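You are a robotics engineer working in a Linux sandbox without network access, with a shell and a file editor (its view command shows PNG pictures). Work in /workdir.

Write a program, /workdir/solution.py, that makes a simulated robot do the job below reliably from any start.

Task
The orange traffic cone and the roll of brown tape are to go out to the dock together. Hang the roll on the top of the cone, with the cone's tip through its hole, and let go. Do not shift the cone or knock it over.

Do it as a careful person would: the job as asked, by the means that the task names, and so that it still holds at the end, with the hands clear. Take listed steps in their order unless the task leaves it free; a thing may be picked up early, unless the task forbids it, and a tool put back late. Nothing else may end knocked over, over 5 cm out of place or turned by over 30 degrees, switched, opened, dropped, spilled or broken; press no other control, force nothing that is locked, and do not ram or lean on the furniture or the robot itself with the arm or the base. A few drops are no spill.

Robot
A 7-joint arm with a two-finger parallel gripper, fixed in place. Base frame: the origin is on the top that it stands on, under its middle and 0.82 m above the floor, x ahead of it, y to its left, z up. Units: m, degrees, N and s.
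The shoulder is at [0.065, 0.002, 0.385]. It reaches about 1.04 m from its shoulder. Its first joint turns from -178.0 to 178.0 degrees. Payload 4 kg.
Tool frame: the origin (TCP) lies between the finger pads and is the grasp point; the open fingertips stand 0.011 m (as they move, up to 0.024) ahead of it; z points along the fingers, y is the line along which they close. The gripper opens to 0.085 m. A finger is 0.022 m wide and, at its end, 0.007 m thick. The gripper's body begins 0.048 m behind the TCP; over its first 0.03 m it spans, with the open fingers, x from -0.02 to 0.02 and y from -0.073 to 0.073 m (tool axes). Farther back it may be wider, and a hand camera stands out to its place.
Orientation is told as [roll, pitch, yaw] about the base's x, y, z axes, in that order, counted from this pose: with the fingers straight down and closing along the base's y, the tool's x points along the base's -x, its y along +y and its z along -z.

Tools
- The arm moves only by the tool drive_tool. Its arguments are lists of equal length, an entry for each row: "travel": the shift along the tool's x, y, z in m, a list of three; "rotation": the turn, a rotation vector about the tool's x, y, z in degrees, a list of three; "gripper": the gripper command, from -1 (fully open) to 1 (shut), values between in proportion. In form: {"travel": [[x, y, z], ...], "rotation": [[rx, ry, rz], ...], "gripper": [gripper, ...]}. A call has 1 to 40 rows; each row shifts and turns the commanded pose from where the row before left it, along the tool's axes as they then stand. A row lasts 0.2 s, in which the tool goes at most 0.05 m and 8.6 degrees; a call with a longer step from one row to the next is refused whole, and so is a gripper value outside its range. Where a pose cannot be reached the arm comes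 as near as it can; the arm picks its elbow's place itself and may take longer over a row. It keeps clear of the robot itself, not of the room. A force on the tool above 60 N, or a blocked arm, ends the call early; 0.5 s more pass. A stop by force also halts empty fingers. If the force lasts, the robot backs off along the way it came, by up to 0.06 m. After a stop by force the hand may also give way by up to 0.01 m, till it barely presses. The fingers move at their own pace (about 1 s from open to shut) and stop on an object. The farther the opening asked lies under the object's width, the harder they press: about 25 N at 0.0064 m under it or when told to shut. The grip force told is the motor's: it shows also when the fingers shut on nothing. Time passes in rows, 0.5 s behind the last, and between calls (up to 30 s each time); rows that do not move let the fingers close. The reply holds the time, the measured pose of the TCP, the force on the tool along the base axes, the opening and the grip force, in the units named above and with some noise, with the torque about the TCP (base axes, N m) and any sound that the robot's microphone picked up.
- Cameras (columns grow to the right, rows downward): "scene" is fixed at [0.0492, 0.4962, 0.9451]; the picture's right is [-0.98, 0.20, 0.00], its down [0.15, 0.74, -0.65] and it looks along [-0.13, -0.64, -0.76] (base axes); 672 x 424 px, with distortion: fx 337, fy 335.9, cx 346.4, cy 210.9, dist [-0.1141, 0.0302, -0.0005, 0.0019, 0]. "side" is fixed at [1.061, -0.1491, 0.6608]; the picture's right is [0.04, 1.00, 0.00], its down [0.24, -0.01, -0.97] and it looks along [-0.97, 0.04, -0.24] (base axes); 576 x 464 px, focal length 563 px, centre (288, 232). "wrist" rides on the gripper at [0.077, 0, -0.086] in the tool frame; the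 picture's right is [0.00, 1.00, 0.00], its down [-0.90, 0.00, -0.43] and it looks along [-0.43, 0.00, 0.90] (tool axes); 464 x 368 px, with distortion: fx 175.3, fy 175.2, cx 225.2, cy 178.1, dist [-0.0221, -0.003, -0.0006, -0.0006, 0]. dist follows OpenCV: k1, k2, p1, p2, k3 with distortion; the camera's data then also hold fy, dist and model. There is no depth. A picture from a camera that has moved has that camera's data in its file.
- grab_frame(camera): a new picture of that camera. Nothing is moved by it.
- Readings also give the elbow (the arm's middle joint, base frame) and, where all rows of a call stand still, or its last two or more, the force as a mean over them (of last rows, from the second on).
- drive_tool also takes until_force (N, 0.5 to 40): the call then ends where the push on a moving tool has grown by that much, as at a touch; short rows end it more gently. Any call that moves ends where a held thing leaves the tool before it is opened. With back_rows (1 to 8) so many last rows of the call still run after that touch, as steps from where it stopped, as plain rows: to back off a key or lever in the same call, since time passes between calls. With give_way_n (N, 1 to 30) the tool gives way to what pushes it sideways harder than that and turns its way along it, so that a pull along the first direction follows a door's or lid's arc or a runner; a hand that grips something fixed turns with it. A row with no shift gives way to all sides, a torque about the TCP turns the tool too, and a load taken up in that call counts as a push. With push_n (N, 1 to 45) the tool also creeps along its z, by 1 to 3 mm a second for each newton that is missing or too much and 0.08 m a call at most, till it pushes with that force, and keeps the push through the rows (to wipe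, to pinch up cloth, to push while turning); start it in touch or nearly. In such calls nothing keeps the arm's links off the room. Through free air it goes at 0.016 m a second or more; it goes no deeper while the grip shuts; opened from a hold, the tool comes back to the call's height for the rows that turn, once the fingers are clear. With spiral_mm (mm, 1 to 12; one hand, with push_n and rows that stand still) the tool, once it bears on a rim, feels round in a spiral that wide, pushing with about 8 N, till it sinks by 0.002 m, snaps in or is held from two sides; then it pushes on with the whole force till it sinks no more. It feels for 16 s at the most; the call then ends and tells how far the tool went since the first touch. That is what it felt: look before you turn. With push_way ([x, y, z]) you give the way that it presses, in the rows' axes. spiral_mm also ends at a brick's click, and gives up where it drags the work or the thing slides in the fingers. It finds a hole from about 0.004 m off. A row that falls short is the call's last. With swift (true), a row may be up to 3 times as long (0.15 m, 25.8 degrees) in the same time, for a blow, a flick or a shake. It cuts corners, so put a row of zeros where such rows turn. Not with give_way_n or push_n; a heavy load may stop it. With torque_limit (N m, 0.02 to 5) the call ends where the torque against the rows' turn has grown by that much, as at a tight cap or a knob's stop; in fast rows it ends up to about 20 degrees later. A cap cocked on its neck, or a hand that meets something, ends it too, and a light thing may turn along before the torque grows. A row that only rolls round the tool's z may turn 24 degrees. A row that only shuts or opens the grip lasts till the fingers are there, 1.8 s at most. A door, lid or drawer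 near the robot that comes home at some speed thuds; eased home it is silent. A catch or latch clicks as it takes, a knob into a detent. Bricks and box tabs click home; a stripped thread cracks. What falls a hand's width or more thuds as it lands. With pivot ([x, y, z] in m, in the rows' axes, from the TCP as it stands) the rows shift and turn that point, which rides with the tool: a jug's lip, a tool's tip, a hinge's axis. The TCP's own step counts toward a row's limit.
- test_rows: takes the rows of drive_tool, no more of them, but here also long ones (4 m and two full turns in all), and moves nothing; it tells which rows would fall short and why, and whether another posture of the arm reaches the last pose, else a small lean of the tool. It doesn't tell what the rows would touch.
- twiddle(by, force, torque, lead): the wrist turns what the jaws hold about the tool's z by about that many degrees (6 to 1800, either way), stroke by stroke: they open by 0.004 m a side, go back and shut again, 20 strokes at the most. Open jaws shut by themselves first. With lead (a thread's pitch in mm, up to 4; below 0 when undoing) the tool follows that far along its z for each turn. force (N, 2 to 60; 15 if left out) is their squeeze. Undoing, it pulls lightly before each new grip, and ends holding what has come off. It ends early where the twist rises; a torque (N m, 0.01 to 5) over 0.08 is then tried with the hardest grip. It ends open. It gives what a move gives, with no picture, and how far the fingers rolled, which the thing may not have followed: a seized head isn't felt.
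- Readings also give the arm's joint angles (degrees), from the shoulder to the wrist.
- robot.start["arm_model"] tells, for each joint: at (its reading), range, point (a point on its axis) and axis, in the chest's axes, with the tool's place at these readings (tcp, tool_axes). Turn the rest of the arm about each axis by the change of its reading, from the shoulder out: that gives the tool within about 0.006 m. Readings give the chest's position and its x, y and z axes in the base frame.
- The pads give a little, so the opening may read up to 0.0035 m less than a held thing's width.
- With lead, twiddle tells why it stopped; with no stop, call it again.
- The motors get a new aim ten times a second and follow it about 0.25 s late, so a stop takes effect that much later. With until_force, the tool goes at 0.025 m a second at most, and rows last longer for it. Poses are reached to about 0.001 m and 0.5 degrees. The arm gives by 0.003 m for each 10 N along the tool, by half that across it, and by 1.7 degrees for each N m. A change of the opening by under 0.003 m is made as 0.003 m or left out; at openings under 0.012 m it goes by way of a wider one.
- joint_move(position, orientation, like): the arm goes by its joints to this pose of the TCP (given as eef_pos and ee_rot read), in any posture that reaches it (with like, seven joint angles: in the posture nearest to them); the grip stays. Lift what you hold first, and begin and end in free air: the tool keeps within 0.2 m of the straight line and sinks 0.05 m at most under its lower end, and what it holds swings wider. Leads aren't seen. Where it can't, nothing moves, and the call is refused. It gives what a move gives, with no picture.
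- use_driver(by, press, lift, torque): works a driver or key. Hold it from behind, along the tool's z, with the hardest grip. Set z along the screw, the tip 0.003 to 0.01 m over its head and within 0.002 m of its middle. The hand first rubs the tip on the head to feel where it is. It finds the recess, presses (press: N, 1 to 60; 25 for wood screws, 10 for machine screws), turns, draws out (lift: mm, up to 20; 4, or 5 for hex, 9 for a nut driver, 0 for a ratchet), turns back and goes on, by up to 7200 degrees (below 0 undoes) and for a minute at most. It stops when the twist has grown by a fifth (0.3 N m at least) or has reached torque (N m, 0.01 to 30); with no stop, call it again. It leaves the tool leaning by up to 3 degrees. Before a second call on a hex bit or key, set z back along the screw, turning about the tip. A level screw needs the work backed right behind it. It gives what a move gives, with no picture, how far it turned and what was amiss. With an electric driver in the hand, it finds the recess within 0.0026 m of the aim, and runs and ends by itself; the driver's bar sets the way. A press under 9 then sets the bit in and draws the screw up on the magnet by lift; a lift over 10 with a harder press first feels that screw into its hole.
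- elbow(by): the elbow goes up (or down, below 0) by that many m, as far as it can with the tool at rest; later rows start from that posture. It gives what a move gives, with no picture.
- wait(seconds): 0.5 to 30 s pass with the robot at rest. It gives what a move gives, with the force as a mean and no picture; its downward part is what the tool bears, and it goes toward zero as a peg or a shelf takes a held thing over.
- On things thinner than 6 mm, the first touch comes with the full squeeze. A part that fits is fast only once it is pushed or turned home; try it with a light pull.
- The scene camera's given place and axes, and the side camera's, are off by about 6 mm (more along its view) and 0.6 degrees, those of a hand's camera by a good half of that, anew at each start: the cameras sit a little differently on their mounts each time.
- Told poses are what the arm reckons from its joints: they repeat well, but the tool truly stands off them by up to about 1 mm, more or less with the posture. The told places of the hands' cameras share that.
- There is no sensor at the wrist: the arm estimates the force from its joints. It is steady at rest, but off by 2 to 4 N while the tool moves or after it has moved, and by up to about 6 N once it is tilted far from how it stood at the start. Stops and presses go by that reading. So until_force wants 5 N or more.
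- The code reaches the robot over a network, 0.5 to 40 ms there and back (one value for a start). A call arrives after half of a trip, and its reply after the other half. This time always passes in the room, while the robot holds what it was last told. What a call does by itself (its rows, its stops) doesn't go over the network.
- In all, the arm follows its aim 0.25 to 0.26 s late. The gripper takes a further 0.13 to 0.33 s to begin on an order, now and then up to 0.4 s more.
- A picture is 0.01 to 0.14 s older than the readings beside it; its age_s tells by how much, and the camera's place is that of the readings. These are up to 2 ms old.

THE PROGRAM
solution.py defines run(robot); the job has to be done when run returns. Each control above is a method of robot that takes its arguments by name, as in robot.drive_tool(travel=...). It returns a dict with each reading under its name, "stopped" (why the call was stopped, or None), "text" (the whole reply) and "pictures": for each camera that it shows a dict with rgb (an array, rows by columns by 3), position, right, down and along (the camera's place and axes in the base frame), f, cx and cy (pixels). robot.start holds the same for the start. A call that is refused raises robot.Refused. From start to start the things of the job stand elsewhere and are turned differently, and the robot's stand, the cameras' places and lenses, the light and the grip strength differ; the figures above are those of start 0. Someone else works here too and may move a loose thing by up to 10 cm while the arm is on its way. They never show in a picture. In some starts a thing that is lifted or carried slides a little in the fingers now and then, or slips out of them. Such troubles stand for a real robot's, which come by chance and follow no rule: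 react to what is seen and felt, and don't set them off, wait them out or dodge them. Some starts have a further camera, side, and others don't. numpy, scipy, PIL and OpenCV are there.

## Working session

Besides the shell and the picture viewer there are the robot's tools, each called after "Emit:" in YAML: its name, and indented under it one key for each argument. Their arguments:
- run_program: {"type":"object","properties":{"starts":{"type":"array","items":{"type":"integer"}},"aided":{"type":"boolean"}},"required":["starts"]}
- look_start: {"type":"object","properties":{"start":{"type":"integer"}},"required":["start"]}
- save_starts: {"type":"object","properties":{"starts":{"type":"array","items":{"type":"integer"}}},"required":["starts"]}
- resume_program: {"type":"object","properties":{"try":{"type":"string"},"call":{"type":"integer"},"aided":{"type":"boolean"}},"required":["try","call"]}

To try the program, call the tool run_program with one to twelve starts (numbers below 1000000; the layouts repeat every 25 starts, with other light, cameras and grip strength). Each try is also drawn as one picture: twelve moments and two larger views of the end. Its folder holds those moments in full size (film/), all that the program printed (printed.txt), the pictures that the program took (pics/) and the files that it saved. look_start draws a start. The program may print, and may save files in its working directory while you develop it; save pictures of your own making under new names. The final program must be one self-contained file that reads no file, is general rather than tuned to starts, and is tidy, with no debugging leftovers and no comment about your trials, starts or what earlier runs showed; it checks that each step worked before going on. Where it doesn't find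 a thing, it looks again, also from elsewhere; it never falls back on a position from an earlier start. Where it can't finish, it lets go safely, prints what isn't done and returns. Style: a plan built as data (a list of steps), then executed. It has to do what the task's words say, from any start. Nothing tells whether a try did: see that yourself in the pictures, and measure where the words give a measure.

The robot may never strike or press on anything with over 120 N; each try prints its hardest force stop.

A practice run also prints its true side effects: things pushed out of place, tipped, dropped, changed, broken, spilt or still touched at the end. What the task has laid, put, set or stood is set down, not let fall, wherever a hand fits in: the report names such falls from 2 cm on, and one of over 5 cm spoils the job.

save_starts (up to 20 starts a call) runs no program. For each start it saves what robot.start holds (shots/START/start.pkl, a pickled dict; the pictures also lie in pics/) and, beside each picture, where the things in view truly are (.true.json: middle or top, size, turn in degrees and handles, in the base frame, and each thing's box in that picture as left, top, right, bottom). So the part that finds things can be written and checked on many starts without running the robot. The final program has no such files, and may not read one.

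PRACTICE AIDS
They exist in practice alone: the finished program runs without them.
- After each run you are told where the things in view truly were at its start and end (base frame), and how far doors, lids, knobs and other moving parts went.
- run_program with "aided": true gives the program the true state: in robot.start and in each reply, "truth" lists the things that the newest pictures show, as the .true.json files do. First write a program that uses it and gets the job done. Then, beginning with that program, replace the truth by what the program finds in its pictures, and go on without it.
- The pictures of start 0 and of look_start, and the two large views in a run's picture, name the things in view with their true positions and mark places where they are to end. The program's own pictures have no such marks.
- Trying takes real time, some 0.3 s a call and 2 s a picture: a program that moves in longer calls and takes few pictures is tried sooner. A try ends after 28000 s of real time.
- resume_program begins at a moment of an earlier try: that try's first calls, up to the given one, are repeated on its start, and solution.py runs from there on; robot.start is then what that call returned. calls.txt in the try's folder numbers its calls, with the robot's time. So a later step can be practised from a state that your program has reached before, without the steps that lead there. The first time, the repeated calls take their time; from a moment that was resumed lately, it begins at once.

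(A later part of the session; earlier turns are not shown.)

```bash
cd /workdir && sed -n 1,420p solution.py
```

```text
"""Hang the roll of tape on the traffic cone.

The roll is wider than the jaws, so it is pinched by its wall, with the hand
slanted along the wall. On the cone it leans a little toward the hand, which
leaves room for the inner finger until the roll is nearly seated.
"""
from collections import Counter, namedtuple

import cv2
import numpy as np
from scipy import ndimage, sparse
from scipy.optimize import least_squares
from scipy.sparse.csgraph import dijkstra
from scipy.spatial import KDTree
from scipy.spatial.transform import Rotation

UP = np.array([0.0, 0.0, 1.0])
FINGERS_DOWN = np.diag([-1.0, 1.0, -1.0])

# The two things of the job (m).
ROLL_OUTER, ROLL_INNER, ROLL_HEIGHT = 0.0555, 0.0378, 0.048
CORE_RADIUS, CORE_HALF_WALL = 0.040, 0.0022   # the pale card core
ROLL_WALL = ROLL_OUTER - ROLL_INNER
CONE_HEIGHT, CONE_TIP_RADIUS, CONE_TAPER = 0.46, 0.0297, 0.1065
TIP_ROUNDING = 0.009
CONE_FOOT_RADIUS, CONE_FOOT_HEIGHT = 0.17, 0.035
SEAT_HEIGHT = 0.429           # middle of the roll when it hangs on the cone
GOODS_HEIGHT = 0.40           # other goods may stand this tall wherever the bench has not been seen

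# The robot's own stand, arm and hand (m).
PLATE_LOW, PLATE_HIGH = np.array([-0.09, -0.125, 0.07]), np.array([0.123, 0.217, 0.103])
MAST, MAST_RADIUS = np.array([-0.055, 0.17]), 0.028
MAST_HEAD, MAST_HEAD_RADIUS = np.array([-0.03, 0.17, 0.85]), 0.07
FULL_OPENING, FINGER_REACH, FINGER_HALF_WIDTH, FINGER_THICKNESS = 0.085, 0.0235, 0.011, 0.007
UPPER_ARM_BALLS, UPPER_ARM_RADIUS = np.linspace(0, 1, 8)[1:], 0.06
FOREARM_BALLS = np.array([  # share of its length, offset along the elbow's axis, radius
    [0.18, 0.030, 0.042], [0.33, 0.022, 0.042], [0.48, 0.005, 0.042], [0.64, 0, 0.042],
    [0.80, 0, 0.046], [1.0, 0, 0.056]])
HAND_BALLS = np.array([  # x, y, z in the tool frame, radius
    [0, 0, -0.26, 0.050], [0, 0, -0.21, 0.045], [0, 0, -0.16, 0.045], [0, 0, -0.11, 0.045],
    [0.08, 0, -0.095, 0.028], [-0.045, 0, -0.095, 0.025],
    [0.06, 0.025, -0.155, 0.028], [0.06, -0.025, -0.155, 0.028],
    [0, 0.04, -0.07, 0.027], [0, -0.04, -0.07, 0.027],
    [0, 0.032, -0.03, 0.022], [0, -0.032, -0.03, 0.022],
    [0, 0.022, 0.008, 0.015], [0, -0.022, 0.008, 0.015]])

# How the job is done.
SLANTS = (12, 20, 30, 42)     # degrees from the vertical along the wall: the less, the surer the hold
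BITE = 0.019                  # how far the fingers reach down the wall
LEAN = 6.0                    # degrees, the cone's half angle
CONE_MARGIN = 0.02            # for the error in the cone's measured place
APPROACH_OPENING = 0.048
MAX_DROOP = 9.0               # degrees that the lifted roll may have turned in the fingers
HOVER = 0.10
GRIPPABLE_UNDER_PLATE = 0.042  # from farther in, the roll is first drawn out
DRAG_STROKE = 0.04
PANS = ((0.07, 0.0), (0.0, -0.07))
OFF_CENTRE = 0.0036           # of the leaning roll's middle, toward the hand
VIEW_HEIGHT, VIEW_BACK = 0.55, 0.135
ABOVE_HEIGHT, ENTERED_HEIGHT = 0.502, 0.47
FINGER_DIP = 0.012            # how far the inner finger fits down beside the tip


class Setback(Exception):
    """A step did not work out; the plan goes on at the step named by `resume`."""

    def __init__(self, reason, resume=None):
        super().__init__(reason)
        self.resume = resume


# ---------------------------------------------------------------- geometry

def unit(v):
    return v / np.linalg.norm(v, axis=-1, keepdims=True)


def turn(axis, degrees):
    return Rotation.from_rotvec(np.asarray(axis, float) * degrees, degrees=True).as_matrix()


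def heading(degrees):
    return np.array([np.cos(np.radians(degrees)), np.sin(np.radians(degrees)), 0.0])


def angle_between(a, b):
    return np.degrees(np.arccos(np.clip(np.sum(a * b, axis=-1), -1, 1)))


def cross_axes(axis):
    """Two unit vectors square to the axis (or to each of several axes) and to each other."""
    first = unit(np.cross(axis, [0.31, 0.47, 0.11]))
    return first, np.cross(axis, first)


def spokes(axis, count):
    first, second = cross_axes(axis)
    angles = np.linspace(0, 2 * np.pi, count, endpoint=False)[:, None]
    return first[..., None, :] * np.cos(angles) + second[..., None, :] * np.sin(angles)


def tilted_axes(spacing):
    """Directions all over the upper half sphere, about that many degrees apart."""
    axes = []
    for tilt in np.radians(np.linspace(0, 90, round(90 / spacing) + 1)):
        count = max(round(360 / spacing * np.sin(tilt)), 1)
        axes += list(np.cos(tilt) * UP + np.sin(tilt) * spokes(UP, count))
    return np.array(axes)


def lattice(*lines):
    return np.stack(np.meshgrid(*lines, indexing="ij"), -1)


def around(reach, step):
    return np.arange(-round(reach / step), round(reach / step) + 1) * step


def half_height(axis):
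    """How high the roll's middle is when it rests with its axis that way."""
    return ROLL_HEIGHT / 2 * abs(axis[2]) + ROLL_OUTER * np.hypot(axis[0], axis[1])


def cone_radius(z):
    return CONE_TIP_RADIUS + CONE_TAPER * (CONE_HEIGHT - z)


def tool_pose(reading):
    rotation = Rotation.from_euler("xyz", reading["ee_rot"], degrees=True).as_matrix()
    return np.array(reading["eef_pos"], float), rotation @ FINGERS_DOWN


def wall_grasp(centre, axis, outward, side, slant):
    """Tool pose that pinches the roll's wall where `outward` points, from the end `axis`."""
    y = side * outward
    along = np.cross(axis, y)
    s, c = np.sin(np.radians(slant)), np.cos(np.radians(slant))
    rotation = np.column_stack([c * along + s * axis, y, s * along - c * axis])
    height = ROLL_HEIGHT / 2 - BITE + FINGER_REACH * c + FINGER_HALF_WIDTH * s
    shift = BITE * s / c / 2 - FINGER_REACH * s
    radius = ROLL_INNER + ROLL_WALL / 2 - 0.001
    return centre + radius * outward + height * axis + shift * along, rotation


# ---------------------------------------------------------------- the arm and its room

class Arm:
    """Kinematics for many postures (rows of joint angles in radians) at once."""

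    def __init__(self, start):
        model = start["arm_model"]
        chest = np.array(start["chest axes"], float).T
        self.home = np.radians(model["at"])
        self.low, self.high = np.radians(model["range"]).T
        self.points = np.array(model["point"]) @ chest.T + start["chest position"]
        self.axes = unit(np.array(model["axis"]) @ chest.T)
        self.skews = [np.cross(np.eye(3), axis) for axis in self.axes]
        self.tcp = chest @ model["tcp"] + start["chest position"]
        self.rotation = Rotation.from_matrix(chest @ np.array(model["tool_axes"]).T).as_matrix()

    def forward(self, q):
        """TCP, tool axes, joint points and joint axes."""
        q = np.atleast_2d(q)
        rotation, shift = np.tile(np.eye(3), (len(q), 1, 1)), np.zeros((len(q), 3))
        points, axes = [], []
        for point, axis, skew, change in zip(self.points, self.axes, self.skews, (q - self.home).T):
            points.append(rotation @ point + shift)
            axes.append(rotation @ axis)
            change = change[:, None, None]
            rotation = rotation @ (np.eye(3) + np.sin(change) * skew + (1 - np.cos(change)) * (skew @ skew))
            shift = points[-1] - rotation @ point
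        return rotation @ self.tcp + shift, rotation @ self.rotation, np.stack(points, 1), np.stack(axes, 1)

    def inverse(self, position, rotation, seeds, rounds=30):
        """Postures near the seeds for the given poses, and which of them reach."""
        q = np.atleast_2d(seeds).copy()
        for _ in range(rounds):
            tcp, tool, points, axes = self.forward(q)
            twist = Rotation.from_matrix(rotation @ tool.transpose(0, 2, 1)).as_rotvec()
            error = np.hstack([position - tcp, 0.3 * twist])
            jacobian = np.concatenate([np.cross(axes, tcp[:, None] - points), 0.3 * axes], 2)
            gram = jacobian.transpose(0, 2, 1) @ jacobian + 1e-4 * np.eye(6)
            step = (jacobian @ np.linalg.solve(gram, error[..., None]))[..., 0]
            step *= np.minimum(1, 0.4 / (np.abs(step).max(1, keepdims=True) + 1e-12))
            q = np.clip(q + step, self.low + 0.03, self.high - 0.03)
        return q, np.linalg.norm(error, axis=1) < 5e-4

    def seeds(self, positions, rng):
        """Random elbow-up postures that face the given places."""
        q = np.radians(rng.uniform([-60, -10, -80, 25, -70, 30, -170], [60, 70, 80, 130, 70, 110, 170],
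                                   (len(positions), 7)))
        offsets = positions - self.points[0]
        q[:, 0] += np.arctan2(offsets[:, 1], offsets[:, 0])
        return np.clip(q, self.low + 0.1, self.high - 0.1)

    def slack(self, q):
        """Degrees left to the nearest joint limit, or to a straight elbow."""
        to_limit = np.degrees(np.minimum(q - self.low, self.high - q).min(-1))
        return np.minimum(to_limit, np.degrees(q[..., 3]) / 2 - 6)

    def balls(self, q):
        """Centres and radii of balls that cover the upper arm, the forearm and the hand; and the tool's pose."""
        tcp, tool, points, axes = self.forward(q)
        shoulder, elbow, wrist = points[:, [1]], points[:, [3]], points[:, [5]]
        upper = shoulder + UPPER_ARM_BALLS[:, None] * (elbow - shoulder)
        fore = elbow + FOREARM_BALLS[:, [0]] * (wrist - elbow) + FOREARM_BALLS[:, [1]] * axes[:, [3]]
        hand = tcp[:, None] + HAND_BALLS[:, :3] @ tool.transpose(0, 2, 1)
        radii = np.r_[np.full(len(UPPER_ARM_BALLS), UPPER_ARM_RADIUS), FOREARM_BALLS[:, 2], HAND_BALLS[:, 3]]
        return np.concatenate([upper, fore, hand], 1), radii, tcp, tool


class Room:
    """What the arm has to keep clear of: its stand, the cone and the goods on the bench."""

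    CELL = 0.02

    def __init__(self, arm):
        self.arm = arm
        self.cone = None    # its place on the bench
        self.load = None    # centre and axis of the held roll, in the tool frame
        self.lane = None    # from where the held roll lay to the cone: a line with the bench under it
        self.stand_margin, self.cone_margin = 0.0, CONE_MARGIN
        self.voxels = lattice(around(1.2, self.CELL), around(1.2, self.CELL), np.arange(29) * self.CELL)
        from_base = np.linalg.norm(self.voxels[:, :, 0, :2] - arm.points[0, :2], axis=-1)
        self.heights = self.unseen = np.where(from_base < 0.16, 0.0, GOODS_HEIGHT)
        self.tops = np.zeros((0, 3))    # points seen on tall goods
        self.gaps = self.gaps_over(self.heights)

    def gaps_over(self, heights):
        return self.CELL * ndimage.distance_transform_edt(self.voxels[..., 2] > heights[..., None] + 1e-6)

    def distrust(self):
        """After a touch: keeps farther from the cone, and lets the next survey map the goods anew."""
        self.cone_margin += 0.01
        self.heights = self.unseen

    def take_in(self, relief):
        """Goods stand on the bench, so none is taller than the lowest line of sight over it, unless seen to be."""
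        lowest = np.where(relief.in_sight(self.voxels), self.voxels[..., 2], GOODS_HEIGHT).min(-1)
        self.heights = np.minimum(self.heights, lowest)
        seen = relief.surface
        seen = seen[(seen[:, 2] > 0.15) & (seen[:, 2] < GOODS_HEIGHT) & (self.gap_to_column(seen) > 0.1)
                    & (np.minimum(self.gap_to_stand(seen), self.gap_to_cone(seen)) > 0.04)]
        self.tops = np.r_[self.tops[~relief.in_sight(self.tops - self.CELL * UP)], seen]
        cells = np.round((self.tops - self.voxels[0, 0, 0])[:, :2] / self.CELL).clip(0, len(self.voxels) - 1)
        heights = self.heights.copy()
        np.maximum.at(heights, tuple(cells.T.astype(int)), self.tops[:, 2] + self.CELL)
        self.gaps = self.gaps_over(heights)

    def to_lane(self, p):
        """Level shifts from points to the lane."""
        start, end = self.lane
        along = (end - start) * [1, 1, 0]
        share = np.clip((p - start) @ along / (along @ along + 1e-6), 0, 1)
        return (start + share[..., None] * along - p) * [1, 1, 0]

    def gap_to_goods(self, p):
        index = np.moveaxis((p - self.voxels[0, 0, 0]) / self.CELL, -1, 0)
        return np.minimum(ndimage.map_coordinates(self.gaps, index, order=1, mode="nearest"), p[..., 2])

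    def gap_to_stand(self, p):
        plate = np.linalg.norm(np.maximum(np.maximum(PLATE_LOW - p, p - PLATE_HIGH), 0), axis=-1)
        mast = np.hypot(np.linalg.norm(p[..., :2] - MAST, axis=-1), np.maximum(p[..., 2] - MAST_HEAD[2], 0))
        head = np.linalg.norm(p - MAST_HEAD, axis=-1) - MAST_HEAD_RADIUS
        return np.minimum(plate, np.minimum(mast - MAST_RADIUS, head) - self.stand_margin)

    def gap_to_column(self, p):
        shoulder = self.arm.points[1]
        across = np.linalg.norm(p[..., :2] - self.arm.points[0, :2], axis=-1)
        return np.hypot(across, np.maximum(p[..., 2] - shoulder[2], 0)) - 0.065

    def gap_to_cone(self, p):
        if self.cone is None:
            from_base = np.linalg.norm(p[..., :2] - self.arm.points[0, :2], axis=-1)
            return np.hypot(np.maximum(0.17 - from_base, 0), np.maximum(p[..., 2] - CONE_HEIGHT, 0))
        across, z = np.linalg.norm(p[..., :2] - self.cone[:2], axis=-1), p[..., 2]
        body = np.hypot(np.maximum(across - cone_radius(np.minimum(z, CONE_HEIGHT)), 0),
                        np.maximum(z - CONE_HEIGHT, 0))
        foot = np.hypot(np.maximum(across - CONE_FOOT_RADIUS, 0), np.maximum(z - CONE_FOOT_HEIGHT, 0))
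        return np.minimum(body - self.cone_margin, foot)

    def clearance(self, q, at_cone=False, at_bench=False):
        """Least gap (m) in each posture; the fingers and the load may be let near their work."""
        centres, radii, tcp, tool = self.arm.balls(q)
        if self.load is not None and not (at_cone or at_bench):
            centres = np.concatenate([centres, (tcp + tool @ self.load[0])[:, None]], 1)
            radii = np.r_[radii, ROLL_OUTER + 0.005]
        elbow, hand = len(UPPER_ARM_BALLS) - 1, -len(HAND_BALLS) - 2
        fingers = -6 if at_cone else -4 if at_bench else None
        checks = [(self.gap_to_stand, slice(None)), (self.gap_to_column, slice(hand, None)),
                  (self.gap_to_goods, slice(elbow, fingers)), (self.gap_to_cone, slice(fingers if at_cone else None))]
        return np.min([(gap(centres[:, part]) - radii[part]).min(1) for gap, part in checks], axis=0)


class Planner:
    """Chooses postures and joint paths that keep the arm clear."""

    def __init__(self, arm, room):
        self.arm, self.room = arm, room
        self.rng = np.random.default_rng(0)

    def choose(self, ways, now, costs=0.0, tries=16, **allowed):
        """The best of several straight tool moves, each a list of places and one orientation.

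        Returns its index and the posture to begin it in, or None.
        """
        index = np.repeat(np.arange(len(ways)), tries)
        places = np.array([way[0] for way in ways])[index]
        rotations = np.array([way[1] for way in ways])[index]
        first, fine = self.arm.inverse(places[:, 0], rotations, self.arm.seeds(places[:, 0], self.rng))
        index, places, rotations, first = index[fine], places[fine], rotations[fine], first[fine]
        if not len(index):
            return None
        q, gap, slack = first, self.room.clearance(first, **allowed), self.arm.slack(first)
        for k in range(1, places.shape[1]):
            q, fine = self.arm.inverse(places[:, k], rotations, q, rounds=6)
            gap = np.minimum(gap, np.where(fine, self.room.clearance(q, **allowed), -1))
            slack = np.minimum(slack, self.arm.slack(q))
        cost = (np.broadcast_to(costs, len(ways))[index] + 100 * np.maximum(0.06 - gap, 0)
                + 0.2 * np.maximum(15 - slack, 0) + 0.15 * np.linalg.norm(first - now, axis=1))
        cost[(gap < 0.005) | (slack < 2.5)] = np.inf
        best = np.argmin(cost)
        return (index[best], first[best]) if np.isfinite(cost[best]) else None

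    def leg_costs(self, a, b, ends):
        """Cost of straight joint moves from postures a to postures b; infinite where not clear.

        Next to the ends of the whole path the gap may be as small as it is there.
        """
        q = np.linspace(a, b, 24, axis=1).reshape(-1, 7)
        gap = self.room.clearance(q)
        needed = self.room.clearance(ends) - 0.006 + 0.035 * np.linalg.norm(q[:, None] - ends, axis=-1)
        blocked = (gap < np.minimum(needed.min(1), 0.03)).reshape(len(a), -1).any(1)
        tcp, tool, _, _ = self.arm.forward(q)
        dear = 1 + 150 * np.maximum(0.08 - gap, 0)
        if self.room.load is not None:
            centre, axis = self.room.load
            dear += np.maximum(angle_between(tool @ axis, UP) - 15, 0) / 6
            dear += 40 * np.maximum(np.linalg.norm(self.room.to_lane(tcp + tool @ centre), axis=1) - 0.03, 0)
        steps = np.linalg.norm(np.diff(tcp.reshape(len(a), -1, 3), axis=1), axis=-1)
        steps += np.linalg.norm(b - a, axis=1, keepdims=True) / 150
        return np.where(blocked, np.inf, 0.1 + (steps * dear.reshape(len(a), -1)[:, 1:]).sum(1))

    def cheapest(self, nodes, pairs):
        """The cheapest route from the first posture to the last along the paired ones, or None."""
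        i, j = np.array(sorted({(min(pair), max(pair)) for pair in pairs if pair[0] != pair[1]})).T
        last = len(nodes) - 1
        graph = sparse.csr_matrix((self.leg_costs(nodes[i], nodes[j], nodes[[0, last]]), (i, j)), (last + 1, last + 1))
        costs, following = dijkstra(graph, directed=False, indices=last, return_predecessors=True)
        if not np.isfinite(costs[0]):
            return None
        route = [0]
        while route[-1] != last:
            route.append(following[route[-1]])
        return nodes[route]

    def level_over_lane(self, q):
        """Postures near the given ones that hold the roll level and over the lane."""
        centre, axis = self.room.load
        tcp, tool, _, _ = self.arm.forward(q)
        level = Rotation.from_rotvec(np.cross(tool @ axis, UP)).as_matrix() @ tool
        return self.arm.inverse(tcp + self.room.to_lane(tcp + level @ centre), level, q, rounds=6)[0]

    def exits(self, q, count=60):
        """Postures that hold the tool as in the given one, but higher up and a little aside."""
        tcp, tool, _, _ = self.arm.forward(q)
        shifts = self.rng.uniform([-0.3, -0.3, 0.2], [0.3, 0.3, 0.4], (count, 3)) * self.rng.random((count, 1))
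        return self.arm.inverse(tcp + shifts, tool, np.tile(q, (count, 1)), rounds=8)[0]

    def path(self, start, goal):
        """Postures that lead from start to goal through a random roadmap, or None."""
        if self.room.load is None and self.room.clearance(np.linspace(start, goal, 40)).min() > 0.06:
            return [goal]
        for spread, count in ((0.4, 380), (0.7, 700), (1.0, 1200)):
            share = np.clip(self.rng.uniform(-0.2, 1.2, (5000, 1)), 0, 1)
            nodes = start + share * (goal - start) + self.rng.normal(0, spread, (5000, 7)) * self.rng.random((5000, 1))
            nodes = np.clip(nodes, self.arm.low + 0.06, self.arm.high - 0.06)
            if self.room.load is not None:
                nodes[::2] = self.level_over_lane(nodes[::2])
            nodes = np.r_[self.exits(start), self.exits(goal), nodes]
            nodes = np.r_[[start], nodes[(self.room.clearance(nodes) > 0.03) & (nodes[:, 3] > 0.2)][:count], [goal]]
            near = KDTree(nodes).query(nodes, min(7, len(nodes)))[1]
            route = self.cheapest(nodes, [(i, j) for i, row in enumerate(near) for j in (0, len(nodes) - 1, *row)])
            if route is not None:
                return self.shortened(self.shortened(route))[1:]
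        return None

    def shortened(self, route):
        nodes = np.r_[np.linspace(route[:-1], route[1:], 3, endpoint=False, axis=1).reshape(-1, 7), route[-1:]]
        shorter = self.cheapest(nodes, [(i, j) for i in range(len(nodes)) for j in range(i)])
        return route if shorter is None else shorter


class Hand:
    """Moves the tool and remembers the newest readings."""

    def __init__(self, robot, arm, planner):
        self.robot, self.arm, self.planner = robot, arm, planner
        self.reading = robot.start
        self.command = -1.0

    @property
    def pose(self):
        return tool_pose(self.reading)

    @property
    def joints(self):
        return np.radians(self.reading["joint angles"])

    @property
    def opening(self):
        return self.reading["grip_width"]

    @property
    def leant(self):
        """Whether one of the arm's links touched something in the last move."""
        return "leant on" in self.reading["text"]

    def set_opening(self, opening):
        self.command = float(np.clip(1 - 2 * opening / FULL_OPENING, -1, 1))
```

```bash
cd /workdir && sed -n 420,830p solution.py
```

```text
        self.command = float(np.clip(1 - 2 * opening / FULL_OPENING, -1, 1))
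        still = [[0.0, 0.0, 0.0]] * 3
        self.reading = self.robot.drive_tool(travel=still, rotation=still, gripper=[self.command] * 3)

    def glide(self, position, rotation=None, step=0.02, **options):
        """A straight move of the TCP; returns why it was stopped, or None."""
        here, tool = self.pose
        twist = Rotation.from_matrix(tool.T @ (tool if rotation is None else rotation)).as_rotvec(degrees=True)
        shift = position - here
        rows = int(np.clip(np.ceil(max(np.linalg.norm(shift) / step, np.linalg.norm(twist) / 4)), 1, 40))
        travel = [((tool @ turn(twist, k / rows)).T @ shift / rows).tolist() for k in range(rows)]
        self.reading = self.robot.drive_tool(travel=travel, rotation=[(twist / rows).tolist()] * rows,
                                             gripper=[self.command] * rows, **options)
        return self.reading["stopped"]

    def legs(self, goal, fineness):
        """Splits a clear joint path to the goal into short moves."""
        route = self.planner.path(self.joints, goal)
        if route is None:
            raise Setback("no clear way for the arm")
        q = self.joints
        for target in route:
            tcp = self.arm.forward(np.linspace(q, target, 10))[0]
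            length = np.linalg.norm(np.diff(tcp, axis=0), axis=1).sum()
            count = int(np.ceil(fineness * max(length / 0.25, np.degrees(np.abs(target - q)).max() / 60, 0.1)))
            yield from np.linspace(q, target, count + 1)[1:]
            q = target

    def swing(self, q):
        tcp, tool, _, _ = self.arm.forward(q)
        angles = Rotation.from_matrix(tool[0] @ FINGERS_DOWN).as_euler("xyz", degrees=True)
        self.reading = self.robot.joint_move(position=tcp[0].tolist(), orientation=angles.tolist(),
                                             like=np.degrees(q).tolist())


# ---------------------------------------------------------------- seeing

def ramp(value, low, high):
    return np.clip((value - low) / (high - low), 0, 1)


def white_balanced(rgb):
    """Scales the channels so that the greyish pixels become grey."""
    rgb = rgb.astype(np.float32)
    pixels = rgb[::3, ::3].reshape(-1, 3)
    pixels = pixels[(pixels.sum(1) > 90) & (pixels.max(1) < 245)]
    gains = np.ones(3, np.float32)
    for tolerance in (0.12, 0.07, 0.05):
        shares = pixels * gains / (pixels * gains).sum(1, keepdims=True)
        greyish = shares[np.ptp(shares, axis=1) < tolerance]
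        if len(greyish) > 100:
            gains *= 1 / 3 / np.median(greyish, axis=0)
    return rgb * gains


class Picture:
    """A camera's picture with its geometry and colour maps."""

    def __init__(self, data, shift=0.0):
        self.position = np.array(data["position"], float) + shift
        self.axes = np.array([data["right"], data["down"], data["along"]], float)
        self.focal = np.array([data["f"], data.get("fy", data["f"])], float)
        self.centre = np.array([data["cx"], data["cy"]], float)
        self.dist = np.array(data.get("dist", np.zeros(5)), float)
        rgb = white_balanced(data["rgb"])
        self.grey = rgb.mean(-1)
        self.redness = rgb[..., 0] - rgb[..., 2]
        self.ruddiness = np.maximum(rgb[..., 0] - 1.25 * rgb[..., 1], 0)  # the tape has it, its card core has not
        r, g, b = cv2.split(cv2.GaussianBlur(rgb, (0, 0), 1.0))
        warmth, hue = (r - b) / (r + g + b + 15), (g - b) / np.maximum(r - b, 1)
        self.warm = ramp(warmth, 0.04, 0.10)
        self.brown = self.warm * ramp(hue, 0.26, 0.34) * ramp(hue, 0.64, 0.53)
        self.orange = ramp(warmth, 0.06, 0.16) * ramp(hue, 0.10, 0.22) * ramp(hue, 0.48, 0.39)
        self.near_brown = ndimage.maximum_filter(self.brown, 81)
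        self.hidden = np.zeros(self.grey.shape, np.float32)

    def project(self, points):
        local = (points - self.position) @ self.axes.T
        x, y = np.moveaxis(np.clip(local[..., :2] / np.maximum(local[..., 2:], 1e-3), -2, 2), -1, 0)
        k1, k2, p1, p2, k3 = self.dist
        rr = np.minimum(x * x + y * y, 3.5)
        scale = 1 + rr * (k1 + rr * (k2 + rr * k3))
        bent = [x * scale + 2 * p1 * x * y + p2 * (rr + 2 * x * x), y * scale + p1 * (rr + 2 * y * y) + 2 * p2 * x * y]
        return np.where(local[..., 2:] > 1e-3, np.stack(bent, -1) * self.focal + self.centre, -1e3)

    def read(self, image, points, outside=0.0):
        """The image's values where the points appear."""
        u, v = np.moveaxis(self.project(points), -1, 0)
        return ndimage.map_coordinates(image, [v, u], order=1, cval=outside)

    def behind_plate(self, points):
        """Which points the stand's plate covers."""
        levels = np.reshape([PLATE_LOW[2], PLATE_HIGH[2]], (2,) + (1,) * points.ndim)
        share = (levels - points[..., 2:]) / (self.position[2] - points[..., 2:] + 1e-9)
        crossing = (points + share * (self.position - points))[..., :2]
        return np.all((share > 0) & (share < 1) & (crossing > PLATE_LOW[:2]) & (crossing < PLATE_HIGH[:2]), -1).any(0)

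    def mean_in_view(self, values, rings):
        """For each ring of points: the mean of its values, but for those behind the plate."""
        in_view = ~self.behind_plate(rings)
        return (values * in_view).sum(1) / np.maximum(in_view.sum(1), 0.4 * rings.shape[1])

    def hide_fingers(self, tcp, tool, opening):
        """Marks the pixels that the hand's own fingers cover."""
        tip, face = np.interp(opening, [0.02, 0.05, FULL_OPENING], [0.025, 0.022, 0.013]), opening / 2 - 0.002
        sections = [(0.013, face, face + 0.013, tip), (0.013, face, face + 0.018, tip - 0.037),
                    (0.018, face - 0.004, face + 0.036, tip - 0.05), (0.024, -0.002, 0.075, -0.075)]
        for side in (1, -1):
            for pair in zip(sections, sections[1:]):
                corners = [[sx * x, side * y, z] for x, y0, y1, z in pair for sx in (1, -1) for y in (y0, y1)]
                pixels = self.project(tcp + np.array(corners) @ tool.T).astype(np.int32)
                cv2.fillConvexPoly(self.hidden, cv2.convexHull(pixels), 1.0)
        self.hidden = cv2.dilate(self.hidden, np.ones((7, 7)))


class Relief:
    """The height at which each of a camera's lines of sight ends, from pictures taken a little apart.

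    Lines of sight are told by where they meet the plane of the bench.
    """

    STEP = 0.004

    def __init__(self, pictures):
        self.eye = pictures[0].position
        self.bench = lattice(around(0.92, self.STEP), around(0.92, self.STEP), [0.0])[:, :, 0] + self.eye * [1, 1, 0]
        first, *others = [self.laid_flat(picture) for picture in pictures]
        levels = self.eye[2] * (1 - 1 / np.arange(0.36, 3.6, 0.04))
        likeness = np.array([self.likeness(first, others, pictures[1:], level) for level in levels])
        best, peak = likeness.argmax(0), likeness.max(0)
        rival = np.where(np.abs(np.arange(len(levels))[:, None, None] - best) > 4, likeness, 0).max(0)
        steady = ndimage.maximum_filter(best, 3) - ndimage.minimum_filter(best, 3) <= 2
        patches, _ = ndimage.label((peak > 0.4) & (rival < peak - 0.12) & steady & (first[..., 1] > 0.5))
        matched = (patches > 0) & (np.bincount(patches.ravel())[patches] > 80)
        heights = np.where(matched, np.maximum(levels[best], 0), np.inf)
        bridged = ndimage.grey_opening(heights, 33)
        self.heights = np.where(matched | (first[..., 1] < 0.5), heights, bridged)
        self.surface = self.on_sight_line(self.bench[matched], heights[matched])

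    def on_sight_line(self, bench, heights):
        return bench + (self.eye - bench) * heights[..., None] / self.eye[2]

    def laid_flat(self, picture):
        """The picture's fine texture, and where it is valid, on the plane of the bench."""
        texture = cv2.GaussianBlur(np.log(picture.grey + 20), (0, 0), 0.9)
        texture -= cv2.GaussianBlur(texture, (0, 0), 2.5)
        texture /= np.sqrt(cv2.GaussianBlur(texture ** 2, (0, 0), 3) + 0.004 ** 2)
        return np.dstack([picture.read(texture, self.bench), picture.read(1 - picture.hidden, self.bench)])

    def likeness(self, first, others, pictures, level):
        """How well the flat pictures agree if what they show lies at this level."""
        corner, agreement, power = self.bench[0, 0], 0.0, 0.0
        for other, picture in zip(others, pictures):
            near, far = 1 - level / self.eye[2], 1 / (1 - level / picture.position[2])
            shift = picture.position + (self.eye + (corner - self.eye) * near - picture.position) * far - corner
            moved = cv2.warpAffine(other, np.c_[np.eye(2) * near * far, shift[1::-1] / self.STEP], first.shape[:2],
                                   flags=cv2.INTER_LINEAR | cv2.WARP_INVERSE_MAP)
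            valid = first[..., 1] * moved[..., 1]
            agreement += 2 * valid * first[..., 0] * moved[..., 0]
            power += valid * (first[..., 0] ** 2 + moved[..., 0] ** 2)
        return cv2.GaussianBlur(agreement, (0, 0), 6) / (cv2.GaussianBlur(power, (0, 0), 6) + 0.4)

    def in_sight(self, points):
        """Which points the camera saw through."""
        stretch = self.eye[2] / np.maximum(self.eye[2] - points[..., 2:], 1e-3)
        index = (self.eye + (points - self.eye) * stretch - self.bench[0, 0])[..., :2] / self.STEP
        ends = ndimage.map_coordinates(ndimage.maximum_filter(self.heights, 7), np.moveaxis(index, -1, 0),
                                       order=0, cval=np.inf)
        return points[..., 2] > ends - 0.012

    def centres(self, half_height):
        """For the lines of sight: where the middle of a thing of that height would be."""
        tops = self.heights[::2, ::2]
        raised = (tops > 2 * half_height + 0.03) & (tops < GOODS_HEIGHT)
        return self.on_sight_line(self.bench[::2, ::2], np.where(raised, tops - half_height, half_height))


def roll_scores(picture, centres, axis=UP):
    """For each centre: the share of a roll's outline that is brown inside and plain outside."""
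    scores = np.zeros(len(centres))
    likely = picture.read(picture.near_brown, centres) > 0.5
    rays = centres[likely] - picture.position
    pixel = np.linalg.norm(rays, axis=1)[:, None, None] / picture.focal[0]
    outward = spokes(unit(rays), 20)
    along = (outward @ axis)[..., None]
    rim = (centres[likely, None] + ROLL_OUTER * unit(outward - along * axis)
           + ROLL_HEIGHT / 2 * np.clip(8 * along, -1, 1) * axis)
    inside = picture.read(picture.brown, rim - (0.006 + 1.2 * pixel) * outward)
    outside = picture.read(picture.warm, rim + 0.008 * outward, outside=1.0)
    scores[likely] = picture.mean_in_view(inside * (1 - outside), rim)
    return scores


def cone_scores(picture, feet):
    """For each place on the bench: how well orange and white bands and plain flanks match."""
    scores = np.zeros(len(feet))
    likely = np.max([picture.read(picture.orange, feet + z * UP) for z in (0.12, 0.42)], axis=0) > 0.3
    feet = feet[likely]
    toward = unit((picture.position - feet) * [1, 1, 0])
    across = np.cross(UP, toward)

    def band(heights, angles, extra=0.0):
        values = [picture.read(picture.orange, feet + z * UP + (cone_radius(z) + extra)
                               * (np.cos(a) * toward + np.sin(a) * across))
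                  for z in heights for a in np.radians(angles)]
        return np.mean(values, axis=0)

    front, flanks = (-55, 0, 55), (-90, 90)
    orange = np.mean([band(heights, front) for heights in ((0.07, 0.16), (0.26, 0.285), (0.36, 0.40, 0.445))], axis=0)
    white = band((0.195, 0.235, 0.31, 0.33), front)
    beside = band((0.10, 0.16, 0.27, 0.37, 0.44), flanks, extra=0.015)
    scores[likely] = np.maximum(orange - white - beside, 0)
    return scores


def bench_places(height):
    return lattice(around(1.1, 0.007), around(1.1, 0.007), [height])[:, :, 0]


def best_places(score, pictures, grid, *arguments):
    """The places of the grid that match best over all pictures, as (score, place), the best first."""
    total = 0.0
    for picture in pictures:
        scores = score(picture, grid.reshape(-1, 3), *arguments).reshape(grid.shape[:2]) ** 2
        total = total + 0.5 * scores + 0.5 * ndimage.maximum_filter(scores, 5)
    total = ndimage.gaussian_filter(total, 0.7) * (np.linalg.norm(grid, axis=-1) < 1.1)
    peaks = (total == ndimage.maximum_filter(total, 15)) & (total > 0)
    return sorted(zip(np.sqrt(total[peaks]), grid[peaks]), key=lambda peak: -peak[0])[:4]


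def strongest(response, offsets, span):
    """For each profile: the offset of the response's peak within the span, and its height."""
    within = np.abs(offsets) <= span
    peak = np.argmax(response[:, within], axis=1)
    height = response[:, within].max(1)
    return offsets[within][peak], np.where((peak > 0) & (peak < within.sum() - 1), height, 0)


def image_normals(picture, points, tangents):
    along = unit(picture.project(points + 1e-3 * tangents) - picture.project(points) + 1e-9)
    return along[:, ::-1] * [1, -1]


def fit_roll(picture, centre, axis, tilt_doubt):
    """Fits the roll to its pale core and its outline.

    Returns its centre, its axis and the share of the visible core and outline that was found in place.
    """
    step, count = 0.0002, 90
    offsets = np.arange(-80, 81) * step
    axis = expected = axis * np.sign(axis @ (picture.position - centre))
    for span in (0.007, 0.004, 0.002, 0.002):
        outward = spokes(axis, count)
        sight = picture.position - centre
        wall_seen = outward @ sight > ROLL_OUTER + 0.25 * np.linalg.norm(sight)  # when grazed, it only glints
        core = CORE_RADIUS * outward + ROLL_HEIGHT / 2 * axis
        rim = ROLL_OUTER * outward + np.where(wall_seen, -1, 1)[:, None] * ROLL_HEIGHT / 2 * axis

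        def profiles(image, ring):
            values = picture.read(image, centre + ring[:, None] + offsets[:, None] * outward[:, None])
            return ndimage.median_filter(values, (3, 1), mode="wrap")

        grey = ndimage.gaussian_filter1d(np.log(profiles(picture.grey, core) + 10), 5, axis=1)
        rises = grey - np.array([np.roll(grey, 20, 1), np.roll(grey, -20, 1)])
        ridge = np.minimum(rises.mean(0), 2 * rises.min(0))
        ridge *= profiles(picture.warm, core + 0.006 * outward)
        ruddy = ndimage.gaussian_filter1d(profiles(picture.ruddiness, core + CORE_HALF_WALL * outward), 5, axis=1)
        onset = 4 * np.gradient(ruddy, axis=1) / (np.roll(ruddy, -15, 1) + 8) * profiles(picture.warm, core)
        core_shift, core_strength = strongest(np.maximum(ridge, 0) + onset, offsets, span)
        fall = -ndimage.gaussian_filter1d(profiles(picture.redness, rim), 5, axis=1, order=1)
        rim_shift, rim_strength = strongest(fall * profiles(picture.warm, rim - 0.004 * outward), offsets, span)

        model, both = np.r_[core, rim], np.r_[outward, outward]
        found = centre + model + np.r_[core_shift, rim_shift][:, None] * both
        usable = np.r_[core_strength > 0.08, rim_strength > max(0.3, 0.4 * np.percentile(rim_strength, 70))]
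        visible = (picture.read(picture.hidden, found, outside=1.0) < 0.5) & ~picture.behind_plate(found)
        usable &= visible
        if usable[:count].mean() < 0.2:
            return centre, axis, 0.0
        weights = np.r_[np.ones(count), np.where(wall_seen, 0.4, 0.8)]
        pixels, normals = picture.project(found), image_normals(picture, found, np.cross(axis, both))
        pivots = np.array(cross_axes(axis))

        def misses(change):
            moved = centre + change[:3] + Rotation.from_rotvec(change[3:] @ pivots).apply(model)
            return np.sum((picture.project(moved) - pixels) * normals, axis=1)

        def residuals(change):
            miss = misses(change)[usable]
            tilt = Rotation.from_rotvec(change[3:] @ pivots).apply(axis) - expected
            return np.r_[weights[usable] * miss / (0.25 + miss ** 2) ** 0.25, tilt / np.radians(tilt_doubt)]

        change = least_squares(residuals, np.zeros(5), x_scale=[1e-3] * 3 + [0.02] * 2).x
        in_place = (usable & (np.abs(misses(change)) < 0.9)).reshape(2, count).sum(1)
        share = np.sqrt(np.prod(in_place / np.maximum(visible.reshape(2, count).sum(1), 0.4 * count)))
        centre, axis = centre + change[:3], Rotation.from_rotvec(change[3:] @ pivots).apply(axis)
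    return centre, axis, share


def core_scores(picture, centres, axis):
    """For each centre: the share of a roll's near face that is brown round a paler core."""
    scores = np.zeros(len(centres))
    faces = centres + ROLL_HEIGHT / 2 * axis * np.sign(axis @ (picture.position - centres.mean(0)))
    likely = picture.read(picture.near_brown, faces) > 0.5
    core, tape = (faces[likely, None] + radius * spokes(axis, 20) for radius in (CORE_RADIUS, CORE_RADIUS + 0.006))
    paler = ramp(picture.read(picture.grey, core) / (picture.read(picture.grey, tape) + 10), 1.0, 1.3)
    scores[likely] = picture.mean_in_view(paler * picture.read(picture.brown, tape), core)
    return scores


def locate_roll(picture, centre, axis, reach):
    """The roll's centre and axis within reach of the given centre, or None; first tries the given axis."""
    frame = np.array([*cross_axes(axis), axis])
    sight = unit(picture.position - centre)
    any_axis = [other for other in tilted_axes(18) if abs(other @ sight) > 0.3]
    best = fit_roll(picture, centre, axis, tilt_doubt=4.0)
    for axes, step, depths, doubt in (([axis], 0.003, around(0.012, 0.004), 4.0),
                                      (any_axis, 0.005, around(0.036, 0.012), 15.0)):
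        centres = centre + lattice(around(reach, step), around(reach, step), depths).reshape(-1, 3) @ frame
        outline, core = (np.array([score(picture, centres, other) for other in axes])
                         for score in (roll_scores, core_scores))
        fits = [fit_roll(picture, centres[scores[k].argmax()], axes[k], doubt)
                for scores in (outline + core, core) for k in np.argsort(-scores.max(1))[:4]]
        best = max([best] + fits, key=lambda fit: fit[2])
        if best[2] > 0.7:
            break
    return best[:2] if best[2] > 0.48 else None


def cone_outline(picture, place, lowest):
    """Points along the outline of the cone above a height, as the picture's camera sees it."""
    bend = np.radians(np.linspace(0, 90, 10))
    heights = np.r_[lowest, CONE_HEIGHT - TIP_ROUNDING * (1 - np.sin(bend))]
    radii = np.r_[cone_radius(lowest), cone_radius(heights[1]) - TIP_ROUNDING * (1 - np.cos(bend))]
    surface = (radii[:, None, None] * spokes(UP, 120) + heights[:, None, None] * UP).reshape(-1, 3) + place
    local = (surface - picture.position) @ picture.axes.T
    flat = local[:, :2] / np.maximum(local[:, 2:], 1e-3)
    ring = cv2.convexHull((1e3 * flat).astype(np.float32), returnPoints=False)[:, 0]
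    ring = np.r_[ring, ring[0]]
    run = np.r_[0, np.cumsum(np.linalg.norm(np.diff(flat[ring], axis=0), axis=1))]
    marks = np.linspace(0, run[-1], 140, endpoint=False)
    points = np.stack([np.interp(marks, run, column) for column in surface[ring].T], 1)
    tangents = unit(np.roll(points, -1, 0) - np.roll(points, 1, 0))
    outward = unit(np.cross(tangents, points - picture.position))
    outward *= np.sign(np.sum(outward * (points - place - (lowest + 0.03) * UP), axis=1))[:, None]
    upper = points[:, 2] > lowest + 0.005
    return points[upper], tangents[upper], outward[upper]


def behind_roll(picture, points, roll):
    """Which points the roll covers in the picture."""
    centre, axis = roll
    rays = points - picture.position
    radii = []
    for face in (centre + ROLL_HEIGHT / 2 * axis, centre - ROLL_HEIGHT / 2 * axis):
        share = np.minimum((face - picture.position) @ axis / (rays @ axis), 1)
        offset = picture.position + share[:, None] * rays - face
        radii.append(np.linalg.norm(np.cross(offset, axis), axis=1))
    return (np.max(radii, axis=0) > ROLL_INNER - 0.001) & (np.min(radii, axis=0) < ROLL_OUTER + 0.002)


def fit_cone(picture, place, spans, roll=None):
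    """Fits the cone's place to the outline of its top; returns it and the outline points that agree."""
    step = 0.0002
    offsets = np.arange(-110, 111) * step
    for span in spans:
        points, tangents, outward = cone_outline(picture, place, 0.355)
        across = points[:, None] + offsets[:, None] * outward[:, None]
        fall = -ndimage.gaussian_filter1d(picture.read(picture.redness, across), 5, axis=1, order=1)
        fall *= picture.read(picture.orange, across - 0.003 * outward[:, None])
        shift, strength = strongest(fall, offsets, span)
        found = points + shift[:, None] * outward
        usable = (strength > max(0.8, 0.3 * strength.max()))
        usable &= picture.read(picture.hidden, found, outside=1.0) < 0.5
        if roll is not None:
            usable &= ~behind_roll(picture, found, roll)
        if usable.sum() < 10:
            return place, 0
        points, outward, shift = points[usable], outward[usable], shift[usable]

        def misses(change):
            return (outward[:, :2] @ change[:2] + change[2]) - 1e3 * shift

        def residuals(change):
            miss = misses(change)
            return np.r_[miss / (0.25 + miss ** 2) ** 0.25, change[:2] / 10, change[2] / 0.25]

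        change = least_squares(residuals, np.zeros(3)).x
        place = place + 1e-3 * np.r_[change[:2], 0]
    return place, int(np.sum(np.abs(misses(change)) < 1.0))


# ---------------------------------------------------------------- the job

class Job:
    """The steps of the job and what they have found out."""

    def __init__(self, robot):
        self.robot = robot
        self.arm = Arm(robot.start)
        self.room = Room(self.arm)
        self.planner = Planner(self.arm, self.room)
        self.hand = Hand(robot, self.arm, self.planner)
        self.camera_shift = np.zeros(3)
        self.viewpoints = []
        self.roll, self.roll_axis = None, UP
        self.last_seen = []
        self.grasp, self.failed_grasps, self.unfit_holds = None, [], []
        self.lifted_pose = None
        self.toward_hand = None
```

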